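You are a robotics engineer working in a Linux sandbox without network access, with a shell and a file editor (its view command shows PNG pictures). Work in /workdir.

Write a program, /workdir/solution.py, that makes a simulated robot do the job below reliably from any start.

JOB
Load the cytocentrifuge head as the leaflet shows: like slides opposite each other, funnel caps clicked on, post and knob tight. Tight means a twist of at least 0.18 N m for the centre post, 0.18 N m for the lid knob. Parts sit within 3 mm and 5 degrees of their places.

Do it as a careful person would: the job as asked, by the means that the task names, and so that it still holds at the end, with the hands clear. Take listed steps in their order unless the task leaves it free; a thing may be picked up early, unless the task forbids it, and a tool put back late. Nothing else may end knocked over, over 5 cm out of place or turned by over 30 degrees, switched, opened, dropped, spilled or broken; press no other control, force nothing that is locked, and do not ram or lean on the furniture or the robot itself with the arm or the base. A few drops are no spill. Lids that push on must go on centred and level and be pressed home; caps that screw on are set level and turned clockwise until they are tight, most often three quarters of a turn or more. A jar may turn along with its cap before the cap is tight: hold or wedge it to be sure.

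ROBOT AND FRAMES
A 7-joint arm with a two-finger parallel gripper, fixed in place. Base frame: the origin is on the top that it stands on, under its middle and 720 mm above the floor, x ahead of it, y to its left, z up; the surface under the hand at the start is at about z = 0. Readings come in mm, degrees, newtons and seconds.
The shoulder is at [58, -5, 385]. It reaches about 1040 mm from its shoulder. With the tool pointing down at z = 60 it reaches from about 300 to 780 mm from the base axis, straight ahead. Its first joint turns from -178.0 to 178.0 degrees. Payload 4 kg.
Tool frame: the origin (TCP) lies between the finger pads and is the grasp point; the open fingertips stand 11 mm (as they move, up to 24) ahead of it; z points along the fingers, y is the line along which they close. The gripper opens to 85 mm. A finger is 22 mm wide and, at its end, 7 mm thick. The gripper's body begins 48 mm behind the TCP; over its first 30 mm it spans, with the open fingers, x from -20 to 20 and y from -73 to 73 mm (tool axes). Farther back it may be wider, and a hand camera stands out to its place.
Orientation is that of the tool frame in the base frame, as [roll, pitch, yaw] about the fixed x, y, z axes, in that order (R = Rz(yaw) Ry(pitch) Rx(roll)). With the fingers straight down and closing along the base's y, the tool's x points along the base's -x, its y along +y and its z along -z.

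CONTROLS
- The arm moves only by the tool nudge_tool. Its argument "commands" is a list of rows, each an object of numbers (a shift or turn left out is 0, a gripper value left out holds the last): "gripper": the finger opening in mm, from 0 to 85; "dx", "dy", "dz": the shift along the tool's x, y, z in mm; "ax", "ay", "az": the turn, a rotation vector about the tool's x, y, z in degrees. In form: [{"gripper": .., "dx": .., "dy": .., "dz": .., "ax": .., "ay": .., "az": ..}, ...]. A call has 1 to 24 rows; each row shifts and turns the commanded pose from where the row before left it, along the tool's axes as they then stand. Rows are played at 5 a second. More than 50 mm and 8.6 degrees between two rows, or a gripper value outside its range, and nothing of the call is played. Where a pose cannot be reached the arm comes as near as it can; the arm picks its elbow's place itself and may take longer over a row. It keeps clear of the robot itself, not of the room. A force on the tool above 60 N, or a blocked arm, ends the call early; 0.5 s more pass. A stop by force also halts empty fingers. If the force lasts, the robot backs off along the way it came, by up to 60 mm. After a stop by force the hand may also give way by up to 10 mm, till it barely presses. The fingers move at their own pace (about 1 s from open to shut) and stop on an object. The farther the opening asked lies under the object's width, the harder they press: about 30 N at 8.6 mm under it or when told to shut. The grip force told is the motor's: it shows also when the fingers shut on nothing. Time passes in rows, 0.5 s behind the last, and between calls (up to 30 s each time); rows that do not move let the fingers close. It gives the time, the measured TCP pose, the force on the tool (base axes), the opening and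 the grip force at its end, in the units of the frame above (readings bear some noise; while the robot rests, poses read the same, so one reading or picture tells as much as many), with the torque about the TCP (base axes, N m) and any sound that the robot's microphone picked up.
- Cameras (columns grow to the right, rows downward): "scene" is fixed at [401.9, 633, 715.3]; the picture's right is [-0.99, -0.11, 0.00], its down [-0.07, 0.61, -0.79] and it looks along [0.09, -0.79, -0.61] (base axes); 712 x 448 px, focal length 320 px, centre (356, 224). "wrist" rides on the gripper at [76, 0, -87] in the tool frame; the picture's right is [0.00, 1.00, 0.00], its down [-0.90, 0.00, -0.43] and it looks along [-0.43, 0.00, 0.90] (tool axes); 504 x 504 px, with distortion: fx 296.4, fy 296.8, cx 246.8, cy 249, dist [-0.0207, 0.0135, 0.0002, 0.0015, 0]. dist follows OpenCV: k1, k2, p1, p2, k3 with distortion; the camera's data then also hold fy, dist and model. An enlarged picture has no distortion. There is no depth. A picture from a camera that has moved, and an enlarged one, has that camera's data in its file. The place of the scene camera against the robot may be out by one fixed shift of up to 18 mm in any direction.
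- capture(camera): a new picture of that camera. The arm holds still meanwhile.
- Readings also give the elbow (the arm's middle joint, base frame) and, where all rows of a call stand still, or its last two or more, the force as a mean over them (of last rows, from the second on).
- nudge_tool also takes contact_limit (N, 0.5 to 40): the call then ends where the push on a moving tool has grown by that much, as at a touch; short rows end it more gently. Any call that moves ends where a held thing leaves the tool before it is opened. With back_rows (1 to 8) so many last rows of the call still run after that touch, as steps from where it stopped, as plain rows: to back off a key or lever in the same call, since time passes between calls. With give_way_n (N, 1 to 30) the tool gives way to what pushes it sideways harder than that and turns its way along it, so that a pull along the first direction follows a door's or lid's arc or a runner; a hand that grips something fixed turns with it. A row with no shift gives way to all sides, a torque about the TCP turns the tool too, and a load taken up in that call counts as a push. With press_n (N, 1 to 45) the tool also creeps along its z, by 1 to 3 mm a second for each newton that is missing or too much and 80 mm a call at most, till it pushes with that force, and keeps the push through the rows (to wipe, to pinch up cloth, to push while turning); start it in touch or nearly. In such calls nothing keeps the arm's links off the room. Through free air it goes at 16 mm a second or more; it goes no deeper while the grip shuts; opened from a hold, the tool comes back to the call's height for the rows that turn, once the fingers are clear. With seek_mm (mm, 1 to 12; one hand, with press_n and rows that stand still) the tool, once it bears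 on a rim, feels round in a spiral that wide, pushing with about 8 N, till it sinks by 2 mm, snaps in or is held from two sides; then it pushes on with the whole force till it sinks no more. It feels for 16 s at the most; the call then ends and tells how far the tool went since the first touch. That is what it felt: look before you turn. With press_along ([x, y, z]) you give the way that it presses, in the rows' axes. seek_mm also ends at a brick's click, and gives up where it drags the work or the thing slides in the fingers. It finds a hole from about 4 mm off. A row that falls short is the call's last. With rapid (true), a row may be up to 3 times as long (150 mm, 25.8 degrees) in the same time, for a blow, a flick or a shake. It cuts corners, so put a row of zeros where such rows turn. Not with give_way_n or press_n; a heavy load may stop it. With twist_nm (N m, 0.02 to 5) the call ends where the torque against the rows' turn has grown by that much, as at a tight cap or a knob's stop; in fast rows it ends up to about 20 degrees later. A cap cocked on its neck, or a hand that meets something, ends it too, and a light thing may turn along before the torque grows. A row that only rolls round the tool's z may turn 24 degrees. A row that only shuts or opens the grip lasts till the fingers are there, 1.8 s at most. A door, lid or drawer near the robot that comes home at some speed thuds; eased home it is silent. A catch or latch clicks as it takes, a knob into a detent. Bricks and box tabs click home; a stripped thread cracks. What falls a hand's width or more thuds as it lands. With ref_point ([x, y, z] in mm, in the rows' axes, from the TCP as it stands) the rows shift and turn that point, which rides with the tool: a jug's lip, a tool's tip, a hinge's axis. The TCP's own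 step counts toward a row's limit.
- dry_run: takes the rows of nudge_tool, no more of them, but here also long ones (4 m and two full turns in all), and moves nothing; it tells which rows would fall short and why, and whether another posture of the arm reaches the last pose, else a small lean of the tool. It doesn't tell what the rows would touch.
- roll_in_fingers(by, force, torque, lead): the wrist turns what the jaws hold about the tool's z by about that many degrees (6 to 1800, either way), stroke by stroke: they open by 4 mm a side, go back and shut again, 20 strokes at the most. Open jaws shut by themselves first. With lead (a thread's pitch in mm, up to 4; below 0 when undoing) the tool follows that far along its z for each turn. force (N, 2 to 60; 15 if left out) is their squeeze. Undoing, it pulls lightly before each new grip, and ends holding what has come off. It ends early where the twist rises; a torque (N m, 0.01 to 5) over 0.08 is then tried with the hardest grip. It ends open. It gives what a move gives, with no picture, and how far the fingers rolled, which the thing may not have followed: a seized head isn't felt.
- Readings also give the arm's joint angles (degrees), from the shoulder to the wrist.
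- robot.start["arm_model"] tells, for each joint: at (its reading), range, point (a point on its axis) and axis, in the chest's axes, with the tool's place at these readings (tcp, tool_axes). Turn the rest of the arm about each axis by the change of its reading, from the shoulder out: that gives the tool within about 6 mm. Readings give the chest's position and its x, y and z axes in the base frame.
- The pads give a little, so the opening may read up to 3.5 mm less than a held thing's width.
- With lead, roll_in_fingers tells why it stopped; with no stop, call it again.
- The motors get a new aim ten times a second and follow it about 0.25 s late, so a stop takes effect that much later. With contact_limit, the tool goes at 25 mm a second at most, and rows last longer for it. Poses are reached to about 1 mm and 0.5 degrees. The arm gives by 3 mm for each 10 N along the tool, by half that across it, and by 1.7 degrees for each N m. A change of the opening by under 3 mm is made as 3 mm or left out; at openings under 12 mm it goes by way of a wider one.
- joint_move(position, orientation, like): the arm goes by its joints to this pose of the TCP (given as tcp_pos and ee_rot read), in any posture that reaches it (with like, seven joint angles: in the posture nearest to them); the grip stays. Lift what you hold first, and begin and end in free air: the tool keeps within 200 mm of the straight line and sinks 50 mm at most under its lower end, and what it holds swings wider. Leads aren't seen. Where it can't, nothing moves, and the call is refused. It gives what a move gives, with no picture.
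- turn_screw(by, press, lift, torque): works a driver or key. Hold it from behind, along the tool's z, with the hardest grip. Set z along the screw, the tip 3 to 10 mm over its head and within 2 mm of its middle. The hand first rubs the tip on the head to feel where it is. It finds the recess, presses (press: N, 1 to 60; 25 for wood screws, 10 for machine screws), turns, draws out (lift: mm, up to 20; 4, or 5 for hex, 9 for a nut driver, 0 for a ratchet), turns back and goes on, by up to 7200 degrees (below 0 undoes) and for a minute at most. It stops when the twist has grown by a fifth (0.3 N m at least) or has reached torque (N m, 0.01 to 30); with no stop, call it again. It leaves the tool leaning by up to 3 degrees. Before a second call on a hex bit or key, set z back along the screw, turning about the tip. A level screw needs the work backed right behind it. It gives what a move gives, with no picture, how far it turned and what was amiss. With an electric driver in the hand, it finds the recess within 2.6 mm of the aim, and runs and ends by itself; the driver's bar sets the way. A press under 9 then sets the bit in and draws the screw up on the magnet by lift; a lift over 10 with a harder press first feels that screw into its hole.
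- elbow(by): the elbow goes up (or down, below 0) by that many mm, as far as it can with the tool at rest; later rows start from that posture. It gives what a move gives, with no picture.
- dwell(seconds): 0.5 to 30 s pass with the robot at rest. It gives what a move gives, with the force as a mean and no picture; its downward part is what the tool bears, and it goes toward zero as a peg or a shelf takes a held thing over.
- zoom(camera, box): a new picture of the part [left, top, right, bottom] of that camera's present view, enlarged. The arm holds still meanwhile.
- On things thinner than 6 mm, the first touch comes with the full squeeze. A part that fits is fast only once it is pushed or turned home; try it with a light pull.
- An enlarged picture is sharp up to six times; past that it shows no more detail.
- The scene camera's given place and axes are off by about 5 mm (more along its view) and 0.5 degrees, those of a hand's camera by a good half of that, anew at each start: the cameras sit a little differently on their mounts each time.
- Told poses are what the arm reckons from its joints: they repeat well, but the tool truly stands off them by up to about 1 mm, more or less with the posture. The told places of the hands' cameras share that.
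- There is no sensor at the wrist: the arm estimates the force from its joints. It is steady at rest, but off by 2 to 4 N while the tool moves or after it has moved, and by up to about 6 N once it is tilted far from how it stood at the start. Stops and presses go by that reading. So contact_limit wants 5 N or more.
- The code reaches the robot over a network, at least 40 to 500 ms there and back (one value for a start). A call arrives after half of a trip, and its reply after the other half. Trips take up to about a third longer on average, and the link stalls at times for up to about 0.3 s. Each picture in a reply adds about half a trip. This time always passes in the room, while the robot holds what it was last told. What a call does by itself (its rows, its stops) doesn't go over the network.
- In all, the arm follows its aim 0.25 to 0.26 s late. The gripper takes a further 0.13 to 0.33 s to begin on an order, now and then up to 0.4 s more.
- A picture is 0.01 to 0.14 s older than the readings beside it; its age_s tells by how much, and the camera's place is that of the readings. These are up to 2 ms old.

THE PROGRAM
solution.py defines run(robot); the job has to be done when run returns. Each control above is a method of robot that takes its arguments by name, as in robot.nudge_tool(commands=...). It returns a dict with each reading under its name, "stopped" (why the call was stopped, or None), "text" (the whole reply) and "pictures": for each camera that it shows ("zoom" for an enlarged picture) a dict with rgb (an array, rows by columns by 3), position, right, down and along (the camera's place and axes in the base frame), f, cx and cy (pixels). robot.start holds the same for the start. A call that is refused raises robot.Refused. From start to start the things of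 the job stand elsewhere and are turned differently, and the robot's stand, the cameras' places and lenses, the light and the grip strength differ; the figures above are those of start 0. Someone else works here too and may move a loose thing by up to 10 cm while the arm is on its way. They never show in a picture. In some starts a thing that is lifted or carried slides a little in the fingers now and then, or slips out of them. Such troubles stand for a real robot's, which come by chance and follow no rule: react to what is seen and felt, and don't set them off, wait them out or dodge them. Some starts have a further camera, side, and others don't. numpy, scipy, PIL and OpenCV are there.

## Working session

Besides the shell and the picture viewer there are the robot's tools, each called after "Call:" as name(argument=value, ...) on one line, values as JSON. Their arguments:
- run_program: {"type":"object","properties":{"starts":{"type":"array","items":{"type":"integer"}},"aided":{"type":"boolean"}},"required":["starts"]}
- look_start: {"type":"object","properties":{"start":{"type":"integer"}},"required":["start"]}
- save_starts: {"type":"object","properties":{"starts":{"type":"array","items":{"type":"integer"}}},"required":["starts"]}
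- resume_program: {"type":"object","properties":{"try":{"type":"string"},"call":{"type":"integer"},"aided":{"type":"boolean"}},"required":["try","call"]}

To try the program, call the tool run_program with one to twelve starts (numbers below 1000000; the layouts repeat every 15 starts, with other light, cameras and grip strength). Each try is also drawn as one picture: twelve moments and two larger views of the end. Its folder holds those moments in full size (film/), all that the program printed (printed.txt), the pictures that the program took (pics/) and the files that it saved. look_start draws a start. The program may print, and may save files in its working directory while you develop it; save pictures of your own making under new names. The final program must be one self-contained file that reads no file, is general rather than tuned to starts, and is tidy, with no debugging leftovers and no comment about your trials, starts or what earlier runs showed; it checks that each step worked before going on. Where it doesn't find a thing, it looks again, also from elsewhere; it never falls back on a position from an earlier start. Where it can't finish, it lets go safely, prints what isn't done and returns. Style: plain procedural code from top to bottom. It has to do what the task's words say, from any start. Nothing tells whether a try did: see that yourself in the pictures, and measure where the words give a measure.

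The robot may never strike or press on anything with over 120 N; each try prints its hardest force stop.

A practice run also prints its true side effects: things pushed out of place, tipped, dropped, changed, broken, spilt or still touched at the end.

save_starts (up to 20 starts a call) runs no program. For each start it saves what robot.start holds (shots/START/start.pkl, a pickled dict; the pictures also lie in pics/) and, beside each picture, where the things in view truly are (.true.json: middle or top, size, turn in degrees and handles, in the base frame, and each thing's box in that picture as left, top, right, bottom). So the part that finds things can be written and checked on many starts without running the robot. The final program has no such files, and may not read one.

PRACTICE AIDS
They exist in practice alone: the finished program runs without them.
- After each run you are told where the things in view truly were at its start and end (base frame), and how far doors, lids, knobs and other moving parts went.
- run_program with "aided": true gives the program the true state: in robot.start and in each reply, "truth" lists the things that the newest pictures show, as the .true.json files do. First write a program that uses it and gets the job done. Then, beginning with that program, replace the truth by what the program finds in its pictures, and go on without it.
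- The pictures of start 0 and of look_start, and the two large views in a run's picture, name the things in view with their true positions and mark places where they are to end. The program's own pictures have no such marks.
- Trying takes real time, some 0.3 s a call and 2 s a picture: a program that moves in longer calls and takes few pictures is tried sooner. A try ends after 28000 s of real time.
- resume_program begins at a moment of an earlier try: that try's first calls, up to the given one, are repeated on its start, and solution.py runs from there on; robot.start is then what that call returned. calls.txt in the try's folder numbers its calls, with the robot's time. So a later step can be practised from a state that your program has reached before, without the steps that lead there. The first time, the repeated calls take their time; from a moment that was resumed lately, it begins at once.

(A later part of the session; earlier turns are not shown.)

```bash
cd /workdir && cat src/e_finding.py src/f_planning.py dev.py fs2.py
```

```text
# ---------------------------------------------------------------- finding the things

TRAY_TOP = 4.0
MAP_STEP = 1.25
FARTHEST = 985.0
AROUND_HEAD = 530.0


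def kind(name, model, count, period, level, hues=(), width=0, tip=0, entry=0, slack=2.0, holder=None, bulk=None):
    """What is known of one kind of part.

    period: the turn after which it looks the same again (0 if round); level: the height of its most
    telling edges; width and tip: how wide the fingers meet it and how high over its foot they end;
    entry: how high over its seat it first engages; slack: how high it may stand when it is let go;
    holder: what hides its foot on the tray; bulk: the room it takes, where the model does not tell."""
    points = points_of(model)
    return SimpleNamespace(name=name, model=model, count=count, period=period, level=level, hues=hues, width=width,
                           opening=width + 18, tip=tip, entry=entry, slack=slack, holder=holder, bulk=bulk or model,
                           resting=joined(model, edgeless(holder)) if holder else model,
                           points=points, height=points[:, 2].max(), radius=np.linalg.norm(points[:, :2], axis=1).max())


KINDS = {k.name: k for k in (
    kind("bowl", BOWL, 1, 90, 40.5, bulk=BOWL_WALL),
    kind("plate", PLATE, 1, 90, 18, (215,), 47.4, 9, 21),
    kind("post", POST, 1, 0, 69, (44,), 25.5, 43, 16, 7),
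    kind("clip", CLIP, 4, 360, 55, (), 34, 34, 12, holder=box((-20, 20), (-11, 11), (0, 7))),
    kind("slide", SLIDE, 4, 180, 76, (-12, 47), 26, 61, 52, 3, holder=box((-16, 16), (-5, 5), (0, 25))),
    kind("funnel", FUNNEL, 4, 360, 66, (), 22, 52.5, 46, 3, holder=box((-16, 16), (-5, 5), (0, 14))),
    kind("cap", CAP, 4, 0, 11.6, (134,), 28, 1.5, 9, 4),
    kind("lid", LID, 1, 0, 95, (), 38, 80, 32, 2.5, bulk=joined(LID, drum(0, 96, 77, 96))),
    kind("knob", KNOB, 1, 0, 21.7, (3,), 34, 8, 14, 8))}

world = SimpleNamespace()


def white_of(views):
    pixels = np.concatenate([view.image[::8, ::8].reshape(-1, 3) for view in views]) + 1.0
    return np.median(pixels / pixels.mean(1, keepdims=True), 0)


def hue_mask(image, hue):
    hsv = cv2.cvtColor(image / (255 * world.white).astype(np.float32), cv2.COLOR_RGB2HSV)
    return (np.abs(wrap(hsv[..., 0] - hue)) < 16) & (hsv[..., 1] > 0.25) & (hsv[..., 2] > 0.08)


def templates(of_kind):
    """The middle of the edges on the kind's level, and for each trial yaw a filter that answers to them."""
    above = SimpleNamespace(camera=pose((0, 0, 5000), FINGERS_DOWN), focal=5000, centre=np.full(2, 200.0),
                            image=np.zeros((400, 400)), solids=[])
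    pieces = outline(of_kind.model, np.eye(4), above, 2, 2)
    pieces = pieces[(np.abs(pieces[..., 2] - of_kind.level) < 4).all(1)] @ np.array([1, 1j, 0])
    middle = pieces.mean()
    half = int(np.abs(pieces - middle).max() / MAP_STEP) + 2
    filters = {}
    for yaw in range(0, 1 if of_kind.name in ("bowl", "funnel") else min(of_kind.period, 180) or 1, 15):
        turned = (pieces - middle) * np.exp(1j * math.radians(yaw)) / MAP_STEP
        at, along = turned.mean(1) + half * (1 + 1j), turned[:, 1] - turned[:, 0]
        kernel = np.zeros((2 * half + 1, 2 * half + 1), complex)
        np.add.at(kernel, (at.imag.round().astype(int), at.real.round().astype(int)), -(along / abs(along)) ** 2 / len(at))
        filters[yaw] = np.dstack([kernel.real, kernel.imag]).astype(np.float32)
    return np.array([middle.real, middle.imag, of_kind.level]), filters


def sightings(of_kind, filters, view, level):
    """Places where a view, laid flat on the kind's level, shows its edges and colour: (score, place, yaw)."""
    height, width = view.image.shape[:2]
    corners = unproject(view, [(0, 0), (width, 0), (0, height), (width, height)], level)
    low = np.max([corners.min(0)[:2], view.camera[:2, 3] - 450, (-100, -750)], 0)
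    high = np.min([corners.max(0)[:2], view.camera[:2, 3] + 450, (1100, 750)], 0)
    if (high - low).min() < 30:
        return []
    grid = np.dstack(np.meshgrid(np.arange(low[0], high[0], MAP_STEP), np.arange(low[1], high[1], MAP_STEP), level))
    pixels = project(view, grid).astype(np.float32)
    flat = SimpleNamespace(image=cv2.remap(view.image, pixels, None, cv2.INTER_LINEAR, borderMode=cv2.BORDER_REFLECT), fields={})
    shown = inside(view, pixels, 2)
    field = edge_field(flat, 1).astype(np.float32) * shown[..., None]
    if of_kind.hues:
        coloured = sum(hue_mask(flat.image, hue) for hue in of_kind.hues) * shown
        shown = cv2.blur(coloured.astype(np.float32), (17, 17) if of_kind.name != "slide" else (5, 5)) > 0.2
    if not shown.any():
        return []
    half = len(filters[0]) // 2
    field = np.pad(field, ((half, half), (half, half), (0, 0)))
    answers = np.array([cv2.matchTemplate(field, kernel, cv2.TM_CCORR) for kernel in filters.values()])
    score = answers.max(0) * shown
    peaks = np.argwhere((score == cv2.dilate(score, np.ones((15, 15)))) & (score > 0.12))
    return [(score[r, c], grid[r, c], list(filters)[answers[:, r, c].argmax()]) for r, c in peaks]


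def best_views(views, point, count):
    """The views that look most steeply down on a point, each from another place."""
    chosen = []
    for view in sorted(views, key=lambda view: np.linalg.norm(view.camera[:2, 3] - point[:2])):
        if (len(chosen) < count and all(apart(view.camera, other.camera) > 10 for other in chosen)
                and inside(view, project(view, point), 14)):
            chosen.append(view)
    return chosen


def overlaps(frame, things):
    return any(apart(frame, thing.frame) < max(24, thing.kind.radius) for thing in things)


def could_stand(frame, taken):
    """Whether a place is within reach, free, and, once other things are known, beside the head."""
    return (apart(frame, pose(SHOULDER)) < FARTHEST and not overlaps(frame, taken)
            and (not taken or apart(frame, world.bowl.frame) < AROUND_HEAD))


def colour_shares(of_kind, rots, places, views):
    """For each of the kind's hues and each trial pose: the share of spots just under its level that show it."""
    spots = np.array([(x * of_kind.width, 0, of_kind.level - z) for x in (-0.4, -0.2, 0, 0.2, 0.4) for z in (2, 6, 10)])
    points = np.einsum("nij,pj->npi", rots, spots) + places[:, None]
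    colours = np.hstack([cv2.remap(view.image, project(view, points).astype(np.float32), None, cv2.INTER_LINEAR)
                         for view in views])
    return np.array([hue_mask(colours, hue).mean(1) for hue in of_kind.hues])


def rough_fit(of_kind, guess, views):
    """The pose within a few mm of a guess that the views bear out best, and its score."""
    steps = np.array([(x, y, 0, 0, 0, a) for x in range(-8, 9, 2) for y in range(-8, 9, 2) for a in (-6, 0, 6)])
    rots, places = varied(guess, steps, np.zeros(3))
    outlines = [outline(of_kind.resting, guess, view, 12, 2) for view in views]
    score = sum(agreement(view, pieces, rots, places, 1) for view, pieces in zip(views, outlines))
    score = score / (10 + sum(map(len, outlines)))
    if of_kind.hues:
        score = score + colour_shares(of_kind, rots, places, views).max(0) / 2
    return score.max(), pose(places[score.argmax()], rots[score.argmax()])


def candidates(of_kind, views, taken, foot):
    """Rough poses where a thing of a kind may stand, the likeliest first, each with the views that show it."""
    middle, filters = templates(of_kind)
    seen = [s for view in views for s in sightings(of_kind, filters, view, foot + of_kind.level)]
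    tried, guesses = [], []
    for _, place, yaw in sorted(seen, key=lambda s: -s[0]):
        yaws = {"bowl": (-30, 0, 30), "funnel": range(0, 360, 20), "clip": (yaw, yaw + 180)}.get(of_kind.name, (yaw,))
        if len(guesses) * len(yaws) > 400:
            break
        if not could_stand(pose(place), taken) or any(
                np.linalg.norm(place - other) < 7 and abs(wrap(yaw - turned, 180)) < 8 for other, turned in tried):
            continue
        tried.append((place, yaw))
        near = best_views(views, place, 3)
        if near:
            trials = [rough_fit(of_kind, upright(place, trial) @ pose(-middle), near) for trial in yaws]
            guesses.append((*max(trials, key=lambda trial: trial[0]), near))
    return [(guess, middle, near) for _, guess, near in sorted(guesses, key=lambda g: -g[0])]


def detect(of_kind, views, count, taken=(), foot=TRAY_TOP):
    """What the views show of standing things of a kind, the likeliest first, away from the things taken.

    A find is sure if two views bear it out well. The search ends at so many sure ones."""
    found, tries = [], 0
    for guess, middle, near in candidates(of_kind, views, taken, foot):
        if tries >= 3 * count + 6 or sum(thing.sure for thing in found) >= count:
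            break
        if overlaps(guess, [thing for thing in found if thing.share > 0.7]):
            continue
        tries += 1
        frame, share = fit(of_kind.resting, guess, near, (3, 3, 0, 0, 0, 15 * bool(of_kind.period)), middle)
        hue = None
        if of_kind.hues:
            colours = colour_shares(of_kind, frame[None, :3, :3], frame[None, :3, 3], near)[:, 0]
            share, hue = (share + colours.max()) / 2, of_kind.hues[colours.argmax()]
        share *= 1 if len(near) > 1 else 0.85
        if share > 0.42:
            found.append(SimpleNamespace(kind=of_kind, frame=frame, home=frame, share=share, sure=share > 0.86,
                                         hue=hue, placed=False))
    found.sort(key=lambda thing: -thing.share)
    return [thing for i, thing in enumerate(found) if not overlaps(thing.frame, found[:i])]


# ---------------------------------------------------------------- choosing a grasp

HOVER = 40.0
# The jaws must meet a part squarely, or it twists and binds in its holder. The funnel's cup has eight
# flats; it may also be held by the two edges that lie in line with its back.
TWISTS = {"clip": (90, -90), "slide": (90, -90), "funnel": (90, *np.arange(-157.5, 180, 45))}


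def grasp_pose(thing, twist, lean, rise):
    """The tool on a thing: turned from its x axis by twist, leaning, the lowest fingertip corner at the kind's height."""
    k = thing.kind
    rot = hand(yaw_of(thing.frame) + twist, lean)
    corner = apply(thing.frame, (0, CUP_Y if k.name == "funnel" else 0, k.tip + rise))
    aside = np.clip(11 * lean / 30 - math.copysign(3, twist), -11, 11) if k.name == "funnel" else 0
    lift = (11 - abs(aside)) * abs(math.sin(math.radians(lean)))
    return pose(corner + lift * UP + rot @ (aside, 0, -fingertip(k.width)), rot)


def backed_off(tool, distance):
    return tool @ pose((0, 0, -distance))


def look_pose(thing, grasp):
    return leaned_into_reach(backed_off(grasp, max(55, thing.kind.height - thing.kind.tip + 30)))


def distance_to(points, solids):
    return min((points @ planes[:, :3].T + planes[:, 3]).max(1).min() for planes in solids)


def obstacles_near(frame, but):
    """Edge points and solids of all that the hand could meet near a pose."""
    shapes = [(t.kind.bulk, t.frame) for t in world.things
              if t is not but and apart(t.frame, frame) < 240] + [(PEDESTAL, np.eye(4))]
    return SimpleNamespace(points=np.concatenate([apply(at, points_of(model)) for model, at in shapes]),
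                           solids=[planes for model, at in shapes for planes in moved_solids(model.solids, at)])


def hand_at(opening):
    model = joined(hand_shape(opening), CAMERA_HOUSING)
    return SimpleNamespace(points=points_of(model), solids=model.solids)


def clearance(tool, the_hand, obstacles):
    return min(distance_to(apply(tool, the_hand.points), obstacles.solids),
               distance_to(apply(inverse(tool), obstacles.points), the_hand.solids))


def roll_of(tool):
    return abs(wrap(yaw_and_lean(tool)[0] - azimuth(tool)))


def drawback(of_kind, twist, lean, tool):
    """Counts against a grasp: a lean, a wrist near its stop, and a funnel held by edges or with its foot unseen."""
    cost = abs(lean) + roll_of(tool) / 60 + 20 * (roll_of(tool) > 165)
    if of_kind.name == "funnel":
        cost += abs(wrap(twist - 90, 180)) / 4 + 14 * (twist == 90) + 40 * (twist < 0 or lean > 8)
    return cost


def grasps(thing):
    """The grasps (twist, lean, rise) that reach a thing without touching anything, the best first."""
    k = thing.kind
    others = obstacles_near(thing.frame, thing)
    itself = SimpleNamespace(points=apply(thing.frame, k.points), solids=moved_solids(k.model.solids, thing.frame))
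    wide, narrow = hand_at(k.opening), hand_at(k.width + 5)
    options = []
    for twist in TWISTS.get(k.name, range(-180, 180, 15)):
        for lean in range(-54, 55, 2):
            tool = grasp_pose(thing, twist, lean, 0)
            if in_reach(tool) and in_reach(shifted(tool, 35 * UP)):
                options.append((drawback(k, twist, lean, tool), twist, lean))
    for _, twist, lean in sorted(options):
        for rise in (0, 3):
            tool = grasp_pose(thing, twist, lean, rise)
            if (clearance(tool, narrow, itself) > 1.2 and clearance(tool, wide, others) > 2.5
                    and clearance(look_pose(thing, tool), wide, others) > 8):
                yield twist, lean, rise
                break


def release_opening(of_kind):
    return of_kind.width + 9


def best_place(thing, hold, places, obstacles):
    """Of some places (host, seat in its frame), the one that the hand can best bring a thing to with this hold."""
    the_hand = hand_at(release_opening(thing.kind))
    rated = []
    for rank, (host, seat) in enumerate(places):
        tool = host.frame @ seat @ inverse(hold)
        if in_reach(tool) and in_reach(shifted(tool, (thing.kind.entry + HOVER) * UP)):
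            room = clearance(tool, the_hand, obstacles)
            if room > 2:
                rated.append((roll_of(tool) / 90 + 4 * (roll_of(tool) > 165) - min(room, 10), rank))
    return places[min(rated)[1]] if rated else None


def plan(thing, places):
    """A grasp and one of the places that go together, or None."""
    obstacles = obstacles_near(places[0][0].frame, thing)
    for grasp in grasps(thing):
        place = best_place(thing, inverse(grasp_pose(thing, *grasp)) @ thing.frame, places, obstacles)
        if place:
            return grasp, place
    return None


# ================= development harness =================
import pickle,sys,time,traceback,os
cv2.setNumThreads(1)
np.set_printoptions(precision=1,suppress=True,linewidth=200)
DEV=SimpleNamespace(calls=0,shots=[],views=[],log=open('log.txt','w'),truth=None,t0=time.time())
def L(*a): print(DEV.calls,*a,file=DEV.log,flush=True)
class Spy:
    def __init__(s,r): s.r=r; s.start=r.start; s.Refused=r.Refused
    def __getattr__(s,n):
        def f(**k):
            rep=getattr(s.r,n)(**k); DEV.calls+=1
            if rep.get('truth'): DEV.truth=rep['truth']
            if n!='zoom':
                o={a:b for a,b in k.items() if a!='commands'}
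                txt=rep['text']; extra=[l for l in txt.split('\n') if any(w in l.lower() for w in ('sound','click','thud','crack','roll','heard'))]
                L(n,len(k.get('commands',())),o or '','t%.0f/%.0f'%(rep.get('clock',0),time.time()-DEV.t0),np.array(rep['tcp_pos']),'F',np.array(rep['ft_force']),'Tz %.2f'%rep['ft_torque'][2],'op',rep['opening'],rep['grasp_force'],'J',np.array(rep['joint angles']).round().astype(int),(rep['stopped'] or '')[:110],*extra)
            return rep
        return f
def _overlay(view,model,frame,label):
    x=view.image/max(1,np.percentile(view.image,99.5)); im=np.ascontiguousarray((x.clip(0,1)**0.7*255).astype(np.uint8))
    pc=outline(model,frame,view)
    if len(pc):
        n,m,off,w=find_edges(view,apply(frame,pc),3)
        for q,o,ww in zip(project(view,apply(frame,pc)),off,w):
            for s in q[1::3]: cv2.rectangle(im,tuple(s.round().astype(int)),tuple(s.round().astype(int)+1),(0,255,0) if ww>0 and abs(o)<1.6 else (255,0,0),-1)
    cv2.putText(im,label,(3,18),0,0.6,(255,255,0),2); return im
_fit,_measure=fit,measure
def measure(thing,views,span,model=None,pivot=None):
    global fit
    def spyfit(model,guess,vs,span,pivot,*a,**k):
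        f,s=_fit(model,guess,vs,span,pivot,*a,**k); d=inverse(guess)@f
        who=sys._getframe(4).f_code.co_name; n=len(DEV.shots); DEV.shots.append(n)
        L('  FIT',n,who,thing.kind.name,'%.2f'%s,'d',d[:3,3],rotvec(d),'at',f[:3,3],'y%.1f tilt%.1f'%(yaw_of(f),tilt_of(f)))
        cv2.imwrite('f%03d.jpg'%n,_overlay(vs[0],model,f,'%d %s %s %.2f'%(n,who,thing.kind.name,s))[:,:,::-1])
        pickle.dump(dict(views=[dict(vars(v),image=v.image.astype(np.uint8),fields={}) for v in vs],name=thing.kind.name,guess=guess,frame=f,span=span,pivot=pivot,tool=arm.tool,who=who),open('f%03d.pkl'%n,'wb'))
        return f,s
    fit=lambda *a,**k: spyfit(*a,**k)
    try: return _measure(thing,views,span,model,pivot)
    finally: fit=_fit
_survey=survey
def survey(n):
    v=_survey(n); DEV.views+=v if len(DEV.views)<38 else []; L('SURVEY',n); return v
def save_views():
    pickle.dump([dict(vars(v),image=v.image.astype(np.uint8),fields={}) for v in DEV.views],open('survey.pkl','wb'))
def snap(tag):
    ks={id(t):t.kind for t in world.things}
    for t in world.things: t.kind=t.kind.name
    pickle.dump((vars(world),{k:v for k,v in vars(arm).items() if k!='robot'},DEV.calls),open('state_%s.pkl'%tag,'wb'))
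    for t in world.things: t.kind=ks[id(t)]
    L('SNAP',tag,'real %.0fs'%(time.time()-DEV.t0))
def restore(robot,path):
    w,a,DEV.calls=pickle.load(open(path,'rb')); vars(world).update(w); vars(arm).update(a); arm.robot=robot
    for t in world.things: t.kind=KINDS[t.kind]; t.home=getattr(t,'home',t.frame)

_lower=lower
def lower(seat,entry,*a):
    h=_lower(seat,entry,*a); e=inverse(seat)@arm.part.frame; L('  LOWERED',arm.part.kind.name,e[:3,3],rotvec(e)); return h
_take=take
def take(thing,grasp):
    L('TAKE',thing.kind.name,grasp); return _take(thing,grasp)
_print=print
def print(*a,**k):
    _print(*a,**k)
    if 'file' not in k: L('PRINT',*a)
_stock=take_stock
def take_stock(views,r):
    _stock(views,r); save_views()
    for v in DEV.views: v.fields.clear()
    L('THINGS',*['%s%s y%.0f %.2f;'%(t.kind.name,t.frame[:2,3].round(),yaw_of(t.frame),t.share) for t in world.things if not t.placed])
_find=find_things
def find_things():
    _find(); L('mount',arm.mount_error[:3,3],rotvec(arm.mount_error)); snap('found')
def _wrap(n,f):
    def g(): f(); snap(n)
    return g
STEPS=tuple((n,_wrap(n,f)) for n,f in STEPS)
_run=run
def dev_run(robot,resume=None,until=None):
    global STEPS,begin,find_things
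    robot=Spy(robot); names=[n for n,_ in STEPS]
    if until: STEPS=STEPS[:names.index(until)+1]
    if resume:
        tag=resume.split('_')[-1][:-4]; tag=tag+'s' if tag+'s' in names else tag
        STEPS=STEPS[names.index(tag)+1:] if tag in names else STEPS
        def begin(robot): restore(robot,resume); arm.heard=''
        def find_things(): pass
    try: _run(robot); _print('real %.0f s'%(time.time()-DEV.t0))
    except Exception: traceback.print_exc(file=sys.stdout); traceback.print_exc(file=DEV.log)
def run(robot): dev_run(robot)
import sys,cv2,numpy as np
ims=[]
for a in sys.argv[1:]:
    r,n=a.split(':'); r=r.replace('_','_start'); ims.append(cv2.resize(cv2.imread(f'runs/{r}/f{int(n):03d}.jpg'),(480,480),interpolation=cv2.INTER_AREA))
c=4 if len(ims)>6 else 3
while len(ims)%c: ims.append(ims[0]*0)
cv2.imwrite('v/a.png',np.vstack([np.hstack(ims[i:i+c]) for i in range(0,len(ims),c)]))
```

```bash
cd /workdir && sed -n 260,412p runs/025_start33/log.txt | cut -c1-220
```

```text
227 nudge_tool 3  t621/1208 [528.7  64.2 110. ] F [1.7 0.1 0.9] Tz -0.02 op 34.9 0.0 J [ 18  45  14 103 -17  33 -38] 
228 nudge_tool 4  t622/1210 [527.2  65.  165. ] F [ 1.3 -0.7 -0.5] Tz -0.09 op 34.9 0.0 J [ 20  39  17 102 -15  40 -40] 
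229   FIT 82 stands_in slide 1.00 d [-0.2  0.2 -1. ] [ 0.   0.  -0.1] at [528.3  64.3  23.7] y46.1 tilt0.0
229 SNAP slides real 1211s
230 nudge_tool 21  t632/1226 [827.2 -65.7 135.2] F [ 0.3 -1.   0.1] Tz -0.13 op 39.6 0.1 J [   0   74   34   32  -43   69 -135] 
231   FIT 83 measure_loose funnel 0.84 d [-0.3 -0.1  0. ] [0.  0.  0.4] at [824.8 -75.4   4. ] y137.9 tilt0.0
231   FIT 84 measure_loose funnel 0.84 d [-6.7 -1.3  0. ] [ 0.   0.  20.3] at [824.7 -75.3   4. ] y137.9 tilt0.0
231   FIT 85 measure_loose funnel 0.84 d [ 6.2 -1.1  0. ] [  0.    0.  -19.6] at [824.8 -75.4   4. ] y137.9 tilt0.0
231 TAKE funnel (np.float64(67.5), -14, 0)
232 nudge_tool 5 {'contact_limit': 12} t636/1233 [839.5 -59.8  81.5] F [-0.3 -0.7 -0.5] Tz -0.03 op 39.6 0.0 J [  -1   81   33   25  -43   68 -136] 
233 nudge_tool 3  t638/1238 [839.5 -60.   81.7] F [1.4 0.  0.1] Tz 0.03 op 20.5 39.1 J [  -2   80   33   26  -43   68 -136] 
234 nudge_tool 4  t640/1242 [839.8 -60.5  95.5] F [ 1.2  0.9 -0.9] Tz -0.18 op 20.5 39.3 J [  -2   79   33   26  -43   69 -136] 
235 nudge_tool 4  t642/1246 [839.2 -60.2 116.8] F [ 0.2 -0.3 -0.8] Tz -0.11 op 20.5 39.2 J [  -2   78   33   26  -42   70 -137] 
236 nudge_tool 24  t647/1258 [651.9  28.5 251. ] F [ 1.5 -1.   0.5] Tz -0.06 op 20.5 38.8 J [  9  59  24  42 -20  96   0] 
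237 nudge_tool 7  t650/1263 [612.8  47.4 242.2] F [-0.6 -0.8 -0.1] Tz 0.13 op 20.5 39.3 J [ 16  52  20  58 -10  85  24] 
238   FIT 86 head_stands_still plate 0.91 d [-0.2 -0.4 -0.8] [ 0.  0. -0.] at [580.2  13.5  11.2] y-43.5 tilt0.0
239 nudge_tool 7  t652/1270 [611.9  47.7 187.8] F [-0.5 -1.2  0.4] Tz -0.09 op 20.5 38.5 J [ 16  55  19  62 -10  78  25] 
240   FIT 87 measure_hold funnel 0.84 d [ 0.1 -1.3 -1. ] [-0.  -0.   0.1] at [626.3  61.6 109.1] y-43.5 tilt0.0
240   FIT 88 measure_hold funnel 0.88 d [-0.4  0.1  0.2] [-0.1  0.9 -0.8] at [626.   61.9 109.3] y-44.3 tilt0.9
240   FIT 89 insert clip 0.98 d [ 0.1  0.1 -0. ] [ 0.  0. -0.] at [629.4  63.9  18. ] y-43.8 tilt0.0
241 nudge_tool 3  t655/1275 [613.3  49.2 152.2] F [-0.5 -1.2 -0.1] Tz -0.16 op 20.5 38.9 J [ 17  58  20  64 -12  73  25] 
242 nudge_tool 7 {'contact_limit': 9} t657/1280 [613.3  48.7 145.4] F [ 0.6 -2.3 -1.1] Tz -0.10 op 20.5 37.9 J [ 16  58  20  64 -12  72  25] 
243 nudge_tool 4 {'contact_limit': 9} t659/1284 [613.   48.7 141.9] F [ 0.7 -0.3 -0.6] Tz -0.02 op 20.5 38.6 J [ 16  59  20  64 -12  72  25] 
244 nudge_tool 18 {'contact_limit': 9} t662/1299 [613.7  48.5 101.5] F [ 0.6 -0.4  1.3] Tz 0.07 op 20.5 38.8 J [ 16  62  19  65 -12  68  25] stopped in row 15: the force on the tool changed by as much as was asked; the c
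244   LOWERED funnel [ 0.3  0.3 -0.9] [ 0.1  0.3 -0. ]
245 nudge_tool 3  t664/1305 [613.7  48.5 101.4] F [ 0.8 -0.3  0.8] Tz 0.07 op 31.3 0.1 J [ 16  62  19  65 -12  68  25] 
246 nudge_tool 4  t666/1307 [624.8  54.7 155.2] F [-0.3 -1.6 -2. ] Tz -0.16 op 31.3 0.1 J [ 16  59  19  60 -11  75  24] 
247   FIT 90 stands_in funnel 0.96 d [-0.1 -1.5 -0.2] [0.  0.  0.7] at [627.3  61.5  22.9] y-43.1 tilt0.0
248 nudge_tool 24  t677/1326 [779.6 -11.  191.7] F [-0.4  0.1 -0.7] Tz -0.05 op 40.3 0.0 J [   7   72   44   27  -43   86 -136] 
249 nudge_tool 5  t679/1329 [786.5 -13.4 136.4] F [ 1.6 -2.2 -1.1] Tz -0.06 op 40.3 0.0 J [   6   76   44   26  -44   83 -144] 
250   FIT 91 measure_loose funnel 0.85 d [-0.2 -0.1  0. ] [0.  0.  0.3] at [773.3 -28.1   4. ] y137.9 tilt0.0
250   FIT 92 measure_loose funnel 0.84 d [-6.6 -1.3  0. ] [ 0.   0.  20.3] at [773.3 -28.1   4. ] y137.9 tilt0.0
250   FIT 93 measure_loose funnel 0.85 d [ 6.3 -1.2  0. ] [  0.    0.  -19.7] at [773.3 -28.1   4. ] y137.9 tilt0.0
250 TAKE funnel (np.float64(67.5), -2, 0)
251 nudge_tool 5 {'contact_limit': 12} t683/1335 [788.4 -12.9  81.3] F [ 0.3 -0.6 -0.7] Tz 0.05 op 40.3 0.0 J [   7   81   46   26  -47   79 -142] 
252 nudge_tool 3  t686/1341 [788.6 -12.9  81.4] F [ 0.  -0.4  1.5] Tz 0.05 op 20.5 38.9 J [   7   81   46   26  -47   79 -142] 
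253 nudge_tool 4  t688/1344 [788.3 -13.   94. ] F [ 0.9 -1.4 -1.9] Tz -0.26 op 20.5 38.7 J [   7   80   46   27  -46   80 -142] 
254 nudge_tool 4  t689/1347 [788.4 -12.9 115.3] F [ 0.2 -1.9 -1.3] Tz -0.09 op 20.5 39.3 J [   7   78   46   26  -46   81 -143] 
255 nudge_tool 20  t694/1356 [615.2 -17.6 242.3] F [ 0.5 -1.5  0.3] Tz 0.04 op 20.5 38.5 J [ 15  45  35  77 -28  68 -43] 
256   FIT 94 head_stands_still plate 0.90 d [-0.   0.1 -1. ] [ 0.  0. -0.] at [580.7  13.9  11.1] y-43.5 tilt0.0
257 nudge_tool 7  t697/1363 [615.7 -17.1 187.7] F [-0.5 -1.5  0.1] Tz -0.04 op 20.5 38.6 J [ 14  49  32  80 -30  61 -42] 
258   FIT 95 measure_hold funnel 0.59 d [-0.1 -0.1  1.3] [0.  0.  1.3] at [630.3 -32.6 111.6] y-132.3 tilt0.1
258   FIT 96 measure_hold funnel 0.85 d [-1.7 -3.3  0.9] [-3.2  1.7  0.1] at [629.1 -29.2 111.1] y-133.5 tilt3.7
258   FIT 97 measure_hold funnel 0.84 d [-0. -0. -0.] [ 0.  0. -0.] at [629.1 -29.2 111.1] y-133.6 tilt3.7
258   FIT 98 insert clip 0.98 d [-0.1  0.3 -0. ] [0.  0.  0.2] at [631.6 -34.2  18. ] y-133.4 tilt0.0
259 nudge_tool 3  t700/1369 [615.7 -16.6 150.4] F [ 0.  -0.1 -0.5] Tz -0.04 op 20.5 38.9 J [ 17  51  33  83 -30  54 -42] 
260 nudge_tool 3  t701/1371 [614.9 -15.3 149. ] F [-0.9 -0.7 -0.7] Tz -0.01 op 20.5 38.6 J [ 17  52  33  83 -30  53 -42] 
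261 nudge_tool 3  t702/1373 [615.4 -15.7 149.2] F [-0.8 -1.  -0.8] Tz -0.05 op 20.5 39.0 J [ 17  52  33  83 -30  54 -43] 
262 nudge_tool 7 {'contact_limit': 9} t704/1377 [615.1 -16.6 142.4] F [-0.2 -0.8  0.7] Tz 0.11 op 20.5 39.0 J [ 17  52  34  84 -31  53 -42] 
263 nudge_tool 4 {'contact_limit': 9} t706/1380 [615.4 -16.4 140. ] F [-0.7 -0.5 -0.1] Tz 0.12 op 20.5 39.1 J [ 17  53  33  84 -31  53 -42] 
264 nudge_tool 18 {'contact_limit': 9} t710/1393 [616.  -16.6  98.3] F [-1.   0.2  0.8] Tz 0.07 op 20.5 39.1 J [ 16  56  31  84 -33  48 -40] stopped in row 16: the force on the tool changed by as much as was asked; the c
264   LOWERED funnel [-0.2  1.  -1.2] [-0.   0.  -0.3]
265 nudge_tool 3  t712/1397 [616.1 -16.5  98.3] F [-0.6  0.2  0.4] Tz 0.08 op 31.7 0.1 J [ 16  56  31  84 -33  48 -40] 
266 nudge_tool 4  t714/1400 [615.4 -15.7 153.9] F [-0.8 -0.3 -1.5] Tz -0.10 op 31.3 0.1 J [ 17  51  33  83 -30  54 -42] 
267   FIT 99 stands_in funnel 0.88 d [ 0.1 -0.7  0.1] [0.  0.  0.4] at [630.4 -32.9  22.9] y-133.2 tilt0.0
268 nudge_tool 20  t722/1414 [ 864.4 -118.9  130.6] F [0.7 0.4 1.4] Tz 0.01 op 40.3 0.1 J [  -6   74   35   38  -61   59 -117] 
269   FIT 100 measure_loose funnel 0.91 d [-0.4  0.4  0. ] [0.  0.  0.3] at [ 876.3 -122.9    4. ] y137.8 tilt0.0
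269   FIT 101 measure_loose funnel 0.91 d [-7.  -0.9  0. ] [ 0.   0.  20.3] at [ 876.3 -123.     4. ] y137.9 tilt0.0
269   FIT 102 measure_loose funnel 0.91 d [ 6.2 -0.7  0. ] [  0.    0.  -19.7] at [ 876.3 -122.9    4. ] y137.8 tilt0.0
269 TAKE funnel (np.float64(67.5), -28, 0)
270 nudge_tool 5 {'contact_limit': 12} t726/1421 [ 887.9 -108.8   82.6] F [ 0.8 -1.   1.6] Tz 0.13 op 40.3 0.0 J [  -7   83   36   26  -61   59 -123] 
271 nudge_tool 3  t728/1426 [ 887.9 -109.    82.5] F [ 0.8 -1.   1.7] Tz 0.12 op 20.5 38.6 J [  -7   83   36   26  -61   59 -123] 
272 nudge_tool 4  t730/1430 [ 888.2 -108.6   96.6] F [ 1.3 -0.8 -0.9] Tz -0.03 op 20.5 39.2 J [  -7   82   36   26  -60   60 -123] 
273 nudge_tool 4  t732/1433 [ 888.1 -109.   117.3] F [ 1.  -0.2  0.9] Tz -0.08 op 20.5 38.2 J [  -7   80   36   26  -60   62 -124] 
274 nudge_tool 16  t736/1440 [784.2 -13.7 136.3] F [ 2.3 -1.8  1. ] Tz 0.13 op 20.5 38.6 J [   8   60   32   73  -67   44 -103] 
275   FIT 103 measure_hold funnel 0.88 d [-0.  -1.5 -0.8] [ 0.  -0.   0.6] at [773.9 -26.8  57. ] y138.6 tilt0.2
275   FIT 104 measure_hold funnel 0.89 d [-0.3  0.1 -0. ] [ 0.3  0.5 -0.6] at [774. -27.  57.] y138.0 tilt0.7
276 nudge_tool 3  t738/1445 [784.1 -15.4 100.8] F [ 1.7 -3.   1.1] Tz 0.23 op 20.5 38.9 J [   6   64   29   73  -70   42 -100] 
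277 nudge_tool 20 {'contact_limit': 9} t742/1453 [783.9 -15.2  82.5] F [1.3 1.5 3.5] Tz 0.07 op 20.5 38.4 J [  6  65  28  72 -71  40 -98] stopped in row 18: the force on the tool changed by as much as was asked; the comm
277   LOWERED funnel [ 0.4 -0.4 -1. ] [-0.1  0.1 -0.3]
278 nudge_tool 3  t744/1457 [783.6 -16.3  82.4] F [ 2.3 -1.4  0.9] Tz 0.14 op 31.3 0.0 J [  6  65  28  72 -71  40 -98] 
279 nudge_tool 4  t745/1460 [759.8 -28.2 131.1] F [ 3.5 -1.1  0.4] Tz 0.10 op 31.3 0.1 J [  6  58  29  78 -69  42 -97] 
280 nudge_tool 10  t750/1466 [787.  -13.9 135. ] F [-0.2 -1.3  0.2] Tz -0.01 op 40.3 0.1 J [   6   78   46   24  -46   84 -144] 
281   FIT 105 measure_loose funnel 0.88 d [0.9 0.3 0. ] [0. 0. 0.] at [772.4 -27.6   4. ] y137.9 tilt0.0
281   FIT 106 measure_loose funnel 0.88 d [-5.6 -0.6  0. ] [ 0.   0.  19.7] at [772.3 -27.5   4. ] y137.5 tilt0.0
281   FIT 107 measure_loose funnel 0.88 d [ 7.5 -1.2  0. ] [  0.   0. -20.] at [772.4 -27.6   4. ] y137.9 tilt0.0
281 TAKE funnel (np.float64(67.5), -2, 0)
282 nudge_tool 5 {'contact_limit': 12} t754/1472 [787.7 -12.3  79.8] F [-0.9 -1.6  0.7] Tz 0.00 op 40.3 0.1 J [   6   81   45   25  -46   79 -143] 
283 nudge_tool 3  t756/1477 [787.7 -12.2  80.1] F [ 1.  -0.6  0.7] Tz -0.02 op 20.5 39.1 J [   7   81   45   27  -46   78 -142] 
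284 nudge_tool 4  t758/1481 [787.7 -12.3  94.5] F [ 0.9 -1.4 -1.3] Tz -0.05 op 20.5 38.9 J [   7   80   45   27  -45   79 -143] 
285 nudge_tool 4  t760/1484 [787.7 -12.3 114.9] F [ 1.   0.1 -0.1] Tz -0.08 op 20.5 38.7 J [   6   79   45   25  -45   82 -144] 
286 nudge_tool 24  t765/1497 [652.9  19.4 249.5] F [ 1.1 -0.8 -0.1] Tz -0.09 op 20.5 38.6 J [ 14  48  26  64 -21  73   7] 
287 nudge_tool 18  t770/1505 [547.5  44.7 241.2] F [ 0.8  0.3 -0.4] Tz 0.00 op 20.5 38.5 J [  4  34  -3  92   4  54 105] 
288   FIT 108 head_stands_still plate 0.89 d [ 0.5 -0.2 -1. ] [ 0.  0. -0.] at [580.9  13.2  11. ] y-43.5 tilt0.0
289 nudge_tool 7  t772/1512 [546.7  44.4 185.5] F [0.4 0.  0.9] Tz 0.07 op 20.5 38.8 J [  5  39  -3  95   5  46 103] 
290   FIT 109 measure_hold funnel 0.81 d [-0.8 -0.8 -1. ] [ 0.  -0.   0.8] at [531.4  58.8 108.4] y46.9 tilt0.3
290   FIT 110 measure_hold funnel 0.85 d [-0.4  0.2  0.4] [-0.   0.9 -0.7] at [531.   58.7 108.8] y46.2 tilt1.2
290   FIT 111 insert clip 0.96 d [-0.5  0.  -0. ] [0.  0.  0.2] at [530.3  61.4  18. ] y46.5 tilt0.0
291 nudge_tool 3  t775/1517 [546.3  44.8 151.4] F [-0.3 -0.5 -0.3] Tz -0.03 op 20.5 38.1 J [  5  42  -2  98   4  40 105] 
292 nudge_tool 7 {'contact_limit': 9} t777/1521 [546.7  44.9 143.8] F [ 1.1 -3.1  0.7] Tz 0.12 op 20.5 38.7 J [  5  42  -2  98   4  39 105] 
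293 nudge_tool 4 {'contact_limit': 9} t778/1523 [546.7  44.6 141.2] F [-0.1 -1.7  1.3] Tz 0.09 op 20.5 38.4 J [  5  43  -2  98   4  38 105] 
294 nudge_tool 18 {'contact_limit': 9} t782/1538 [547.2  44.5 100.2] F [-0.1 -1.3  1.5] Tz -0.07 op 20.5 39.0 J [  5  47  -2  99   5  33 104] stopped in row 16: the force on the tool changed by as much as was asked; the 
294   LOWERED funnel [ 0.3 -0.7 -0.5] [0.  0.  0.1]
295 nudge_tool 3  t784/1542 [547.4  44.5 100.2] F [ 0.3 -1.3  0.9] Tz -0.07 op 31.7 0.1 J [  5  47  -2  99   5  33 104] 
296 nudge_tool 4  t786/1543 [546.7  45.4 155.1] F [-0.2 -0.3 -1. ] Tz -0.10 op 31.7 0.0 J [  4  41  -3  98   5  40 104] 
297   FIT 112 stands_in funnel 0.86 d [ 0.2  0.2 -0.8] [ 0.   0.  -0.1] at [532.6  60.   22.7] y46.5 tilt0.0
298 nudge_tool 15  t791/1550 [ 907.  -144.5  131.6] F [ 0.7 -0.3  1.4] Tz -0.09 op 40.3 0.0 J [-10  73  -9  41  26  35 153] 
299   FIT 113 measure_loose funnel 0.92 d [-0.2 -0.3  0. ] [0.  0.  0.1] at [ 928.1 -169.8    4. ] y137.8 tilt0.0
299   FIT 114 measure_loose funnel 0.92 d [-6.6 -1.4  0. ] [ 0.   0.  20.1] at [ 928.1 -169.8    4. ] y137.8 tilt0.0
299   FIT 115 measure_loose funnel 0.92 d [ 6.2 -1.3  0. ] [  0.    0.  -19.9] at [ 928.1 -169.8    4. ] y137.8 tilt0.0
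299 TAKE funnel (np.float64(22.5), -34, 3)
300 nudge_tool 5 {'contact_limit': 12} t795/1557 [ 937.1 -154.3   85.7] F [-1.3  0.1  1.8] Tz -0.13 op 40.3 0.1 J [-10  84 -12  22  24  41 158] 
301 nudge_tool 3  t797/1562 [ 937.1 -154.3   85.8] F [-1.3  0.2  2. ] Tz -0.14 op 20.5 39.1 J [-10  84 -12  22  24  41 158] 
302 nudge_tool 4  t799/1566 [ 936.8 -154.3   99.9] F [ 1.3 -0.4 -1.1] Tz -0.13 op 20.5 38.6 J [-10  83 -12  23  24  42 158] 
303 nudge_tool 4  t800/1569 [ 937.  -154.4  120.8] F [ 0.6  1.2 -1.3] Tz -0.19 op 20.5 38.6 J [-10  81 -12  23  24  44 159] 
304 nudge_tool 19  t805/1578 [781.3 -13.2 139.7] F [ 0.3 -0.9  0.2] Tz -0.01 op 20.5 39.5 J [  9  55   8  82  33  14 124] 
305   FIT 116 measure_hold funnel 0.90 d [-1.1 -0.4 -0.5] [-0.  -0.  -0.1] at [773.2 -28.8  57.3] y137.7 tilt0.3
305   FIT 117 measure_hold funnel 0.99 d [-1.6  0.1 -0.1] [ 0.5  1.  -0.3] at [774.3 -30.   57.2] y137.4 tilt0.9
306 nudge_tool 3  t807/1584 [779.1 -12.2 105.2] F [ 0.3 -0.3 -0.5] Tz 0.09 op 20.5 39.1 J [ 10  58   9  82  33  11 122] 
307 nudge_tool 3  t808/1587 [780.5 -11.9 104.9] F [-0.4 -1.9  0.3] Tz 0.21 op 20.5 38.6 J [  9  58   9  82  33  10 122] 
308 nudge_tool 3  t810/1590 [779.7 -11.8 104.9] F [ 0.3 -1.1 -0.8] Tz 0.03 op 20.5 38.7 J [  9  58   9  82  33  10 122] 
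309 nudge_tool 20 {'contact_limit': 9} t813/1598 [780.8 -11.9  97.8] F [ 1.1 -0.7  0.4] Tz -0.01 op 20.5 38.7 J [ 10  59  10  82  33   9 121] stopped in row 11: the force on the tool changed by as much as was asked; the 
309   LOWERED funnel [-1.1 -1.3 11.1] [-0.3  0.3 -0.2]
310 nudge_tool 6  t815/1603 [778. -12. 141.] F [ 1.5  0.  -0.8] Tz -0.19 op 20.5 38.8 J [  7  55   5  82  34  16 125] 
311 nudge_tool 11  t818/1610 [780.5 -11.6 139.5] F [ 1.9 -0.1 -0.7] Tz -0.05 op 20.5 38.5 J [  7  55   6  82  35  14 123] 
312   FIT 118 measure_hold funnel 0.75 d [2.1 1.1 1.9] [-0.  -0.   0.2] at [771.1 -26.5  58.6] y137.7 tilt0.2
312   FIT 119 measure_hold funnel 0.95 d [2.5 1.5 0.7] [ 1.4 -2.7  0.2] at [770.6 -26.5  57.4] y137.7 tilt2.8
312   FIT 120 measure_hold funnel 0.94 d [-0. -0.  0.] [-0.   0.1 -0. ] at [770.6 -26.5  57.5] y137.7 tilt2.7
313 nudge_tool 3  t820/1617 [778.5 -11.5 104.6] F [-0.3 -0.4  0.5] Tz -0.14 op 20.5 38.6 J [ 14  59  16  85  35   4 116] 
314 nudge_tool 20 {'contact_limit': 9} t824/1625 [779.7 -10.9  97.4] F [1.  0.5 0.8] Tz -0.21 op 20.5 38.7 J [ 15  60  18  85  35   3 115] stopped in row 12: the force on the tool changed by as much as was asked; the com
314   LOWERED funnel [-1.4 -1.3 11.3] [-0.   0.6  0.3]
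315 nudge_tool 6  t826/1629 [777.3 -11.9 139.3] F [ 1.5 -0.2  0.5] Tz -0.16 op 20.5 38.8 J [ 11  55  11  85  36   9 118] 
316 nudge_tool 11  t829/1634 [778.7 -11.7 141. ] F [ 0.3 -1.6  0.1] Tz 0.01 op 20.5 38.7 J [ 10  55  10  85  40  10 115] 
317   FIT 121 measure_hold funnel 0.78 d [3.8 1.5 1.8] [-0.  -0.   0.5] at [768.2 -25.8  60.6] y137.7 tilt0.4
317   FIT 122 measure_hold funnel 0.94 d [2.8 1.6 0.3] [ 1.5 -3.   0.3] at [768.9 -26.6  59. ] y137.5 tilt3.6
317   FIT 123 measure_hold funnel 0.93 d [-0.2 -0.1 -0. ] [-0.   0.1  0. ] at [769.1 -26.6  59. ] y137.5 tilt3.5
318 nudge_tool 3  t831/1639 [777.7 -11.  104.3] F [ 1.8 -1.3 -0.8] Tz -0.05 op 20.5 38.7 J [ 19  60  24  88  38  -2 108] 
319 nudge_tool 20 {'contact_limit': 9} t834/1645 [778.7 -11.2  96.9] F [1.3 0.5 0.1] Tz -0.10 op 20.5 38.7 J [ 20  62  26  88  38  -3 107] stopped in row 11: the force on the tool changed by as much as was asked; the com
319   LOWERED funnel [-1.8 -0.8 10.8] [-0.   0.3  0.1]
320 nudge_tool 6  t836/1650 [776.7 -11.  141. ] F [ 1.1 -1.1 -0.2] Tz -0.22 op 20.5 38.8 J [ 17  55  20  89  41   3 109] 
320 PRINT the funnel cannot be set down
321 nudge_tool 18  t840/1659 [ 931.7 -153.2  138.9] F [ 0.6 -0.8  1.1] Tz 0.09 op 20.5 39.0 J [-12  74 -15  40  36  30 146] 
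322   FIT 124 measure_hold funnel 0.86 d [2.1 0.4 1.4] [-0.  -0.   0.1] at [ 925.2 -168.3   58.1] y137.8 tilt0.3
322   FIT 125 measure_hold funnel 0.93 d [ 0.7  0.4 -0.6] [ 1.1 -2.4 -0. ] at [ 924.4 -168.1   57.5] y137.8 tilt2.6
323 nudge_tool 3  t842/1664 [ 931.6 -153.3  103. ] F [ 0.  -1.2 -1. ] Tz 0.01 op 20.5 38.7 J [-11  76 -10  44  38  22 140] 
324 nudge_tool 20 {'contact_limit': 9} t846/1673 [ 932.6 -153.    95.9] F [-0.4 -0.6  2.7] Tz 0.09 op 20.5 38.7 J [-11  77 -10  43  39  22 140] stopped in row 13: the force on the tool changed by as much as was asked; th
324   LOWERED funnel [ 0.1 -0.8 10.5] [-0.1 -0.3 -0. ]
325 nudge_tool 6  t848/1678 [ 931.  -153.3  139.7] F [ 1.3 -1.6 -0.3] Tz 0.01 op 20.5 39.0 J [-11  73 -11  45  38  25 141] 
326 nudge_tool 11  t851/1684 [ 932.1 -153.   138.3] F [-0.4 -1.7  0.6] Tz 0.11 op 20.5 38.7 J [-11  73 -11  45  39  24 140] 
327   FIT 126 measure_hold funnel 0.85 d [2.4 1.  2. ] [-0.  -0.   0.2] at [ 926.3 -168.6   59. ] y138.0 tilt0.4
327   FIT 127 measure_hold funnel 0.97 d [ 1.1  0.5 -0.6] [ 1.3 -3.3  0.1] at [ 925.1 -168.2   58.4] y138.0 tilt3.1
328 nudge_tool 3  t853/1689 [ 931.3 -152.5  102.5] F [ 0.6 -0.6 -0.6] Tz -0.15 op 20.5 39.0 J [ -8  75  -2  49  42  14 130] 
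329 nudge_tool 20 {'contact_limit': 9} t856/1698 [ 932.4 -152.9   94.9] F [ 1.7 -0.9  0.8] Tz 0.09 op 20.5 38.5 J [ -8  76  -1  49  42  14 130] stopped in row 12: the force on the tool changed by as much as was asked; th
329   LOWERED funnel [-1.  -1.2 11. ] [-0.2  0.1 -0.2]
330 nudge_tool 6  t858/1702 [ 930.1 -152.6  138.7] F [ 0.2 -0.6 -1.1] Tz -0.11 op 20.5 39.1 J [ -9  71  -5  50  42  17 133] 
331 nudge_tool 11  t861/1709 [ 931.1 -152.8  136.8] F [1.5 0.  0.3] Tz -0.01 op 20.5 38.5 J [ -9  72  -5  50  43  17 131] 
332   FIT 128 measure_hold funnel 0.84 d [2.  0.9 0.4] [-0.  -0.   0.1] at [ 926.1 -169.    57.4] y137.8 tilt0.1
332   FIT 129 measure_hold funnel 0.95 d [1.2 0.5 0.2] [ 1.3 -3.3 -0.1] at [ 924.9 -168.6   57.6] y137.6 tilt3.5
333 nudge_tool 3  t863/1714 [ 929.7 -151.9  101. ] F [0.8 0.8 0.7] Tz -0.26 op 20.5 38.6 J [ -3  74   9  54  44   6 119] 
334 nudge_tool 20 {'contact_limit': 9} t868/1728 [ 931.1 -151.8   82.7] F [0.4 0.2 2.6] Tz -0.10 op 20.5 39.0 J [ -2  77  12  53  44   5 117] stopped in row 20: the force on the tool changed by as much as was asked; the 
334   LOWERED funnel [-1.2 -0.7 -0.2] [ 0.3  0.3 -0. ]
335 nudge_tool 3  t870/1732 [ 931.2 -151.9   82.8] F [0.5 0.4 1.7] Tz -0.10 op 31.7 0.0 J [ -2  77  12  53  44   5 117] 
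336 nudge_tool 4  t872/1733 [ 892.2 -139.2  118.6] F [ 1.  -0.4  0. ] Tz -0.11 op 31.7 0.1 J [  4  69  22  67  42  -3 112] 
```

```bash
cd /workdir && python3 fs2.py 025_33:113 025_33:117 025_33:120 025_33:123 025_33:125 025_33:129 && sed -n 412,470p runs/025_start33/log.txt | cut -c1-200 | grep -E "FIT|LOWERED|TAKE|PRINT|THINGS"; ls runs/025_start33 | grep -v "^f[0-9]"; ls runs/025_start33/pics | head
```

```text
366   FIT 130 measure_loose funnel 1.00 d [-0.7  0.6  0. ] [0.  0.  0.2] at [ 927.6 -169.1    4. ] y137.7 tilt0.0
366   FIT 131 measure_loose funnel 1.00 d [-7.3 -0.8  0. ] [ 0.   0.  20.2] at [ 927.6 -169.1    4. ] y137.7 tilt0.0
366   FIT 132 measure_loose funnel 1.00 d [ 6.1 -0.4  0. ] [  0.    0.  -19.8] at [ 927.6 -169.1    4. ] y137.7 tilt0.0
366 THINGS knob[286. 273.] y0 1.00; cap[ 680. -114.] y6 1.00; cap[718. -72.] y0 1.00; cap[ 602. -198.] y6 1.00; cap[ 641. -156.] y-6 0.95; lid[ 765. -251.] y-6 0.99; funnel[ 928. -169.] y138 0.85;
369   FIT 133 measure_loose funnel 0.90 d [-0.1  0.   0. ] [0.  0.  0.2] at [ 927.7 -169.2    4. ] y137.9 tilt0.0
369   FIT 134 measure_loose funnel 0.90 d [-6.6 -1.2  0. ] [ 0.   0.  20.2] at [ 927.7 -169.2    4. ] y137.9 tilt0.0
369   FIT 135 measure_loose funnel 0.58 d [ 2.3 -0.1  0. ] [ 0.   0.  -6.9] at [ 931.  -171.7    4. ] y150.8 tilt0.0
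369 TAKE funnel (np.float64(22.5), -34, 3)
375   FIT 136 measure_hold funnel 0.70 d [-0.9 -0.6 -0.4] [ 0.   0.  -0.2] at [774.  -28.   56.8] y137.2 tilt0.2
375   FIT 137 measure_hold funnel 0.96 d [-2.4 -0.3 -0.5] [ 0.8  1.  -0.4] at [774.9 -29.1  56.7] y136.9 tilt1.2
375   FIT 138 measure_hold funnel 0.94 d [-0.5 -0.1 -0.1] [ 0.   0.3 -0.1] at [775.3 -29.4  56.7] y136.8 tilt1.4
377   LOWERED funnel [-1.9 -1.6 10.7] [-0.2  0.6  0.3]
380   FIT 139 measure_hold funnel 0.65 d [3.  1.7 2.9] [-0.  -0.   0.5] at [769.8 -26.3  60.9] y137.9 tilt0.3
380   FIT 140 measure_hold funnel 0.95 d [2.7 2.  0.4] [ 1.7 -3.4  0.5] at [769.8 -26.7  58.4] y137.9 tilt3.6
380   FIT 141 measure_hold funnel 0.95 d [ 0.  0. -0.] [ 0.  -0.1  0. ] at [769.8 -26.7  58.4] y137.9 tilt3.6
384   LOWERED funnel [-6.1 -3.1  9.3] [ 0.   0.5 -0.1]
387   FIT 142 measure_hold funnel 0.85 d [ 1.9 -0.   1.6] [-0. -0. -0.] at [771.2 -25.4  59.6] y137.5 tilt0.3
387   FIT 143 measure_hold funnel 0.96 d [ 1.5 -0.1  0.1] [-0.5 -1.4  0.1] at [770.1 -24.3  59.8] y137.6 tilt1.8
389   LOWERED funnel [ 0.1 -0.7 11.6] [-0.1 -0.1  0. ]
390 PRINT the funnel cannot be set down
392   FIT 144 measure_hold funnel 0.84 d [1.8 0.8 1.2] [-0.  -0.   0.3] at [ 925.5 -168.8   59.4] y137.9 tilt0.4
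392   FIT 145 measure_hold funnel 0.92 d [-0.4  0.2 -0.6] [ 0.9 -1.5 -0.2] at [ 925.7 -169.2   58.8] y137.7 tilt1.6
394   LOWERED funnel [-1.8  0.3 -1.8] [0.3 0.3 0.2]
calls.txt
film
film.png
log.txt
pics
printed.txt
solution.py
state_clips.pkl
state_found.pkl
state_plate.pkl
state_post.pkl
state_slides.pkl
survey.pkl
000_scene.json
000_scene.png
000_wrist.json
000_wrist.png
004_zoom.json
004_zoom.png
005_zoom.json
005_zoom.png
008_zoom.json
008_zoom.png
```

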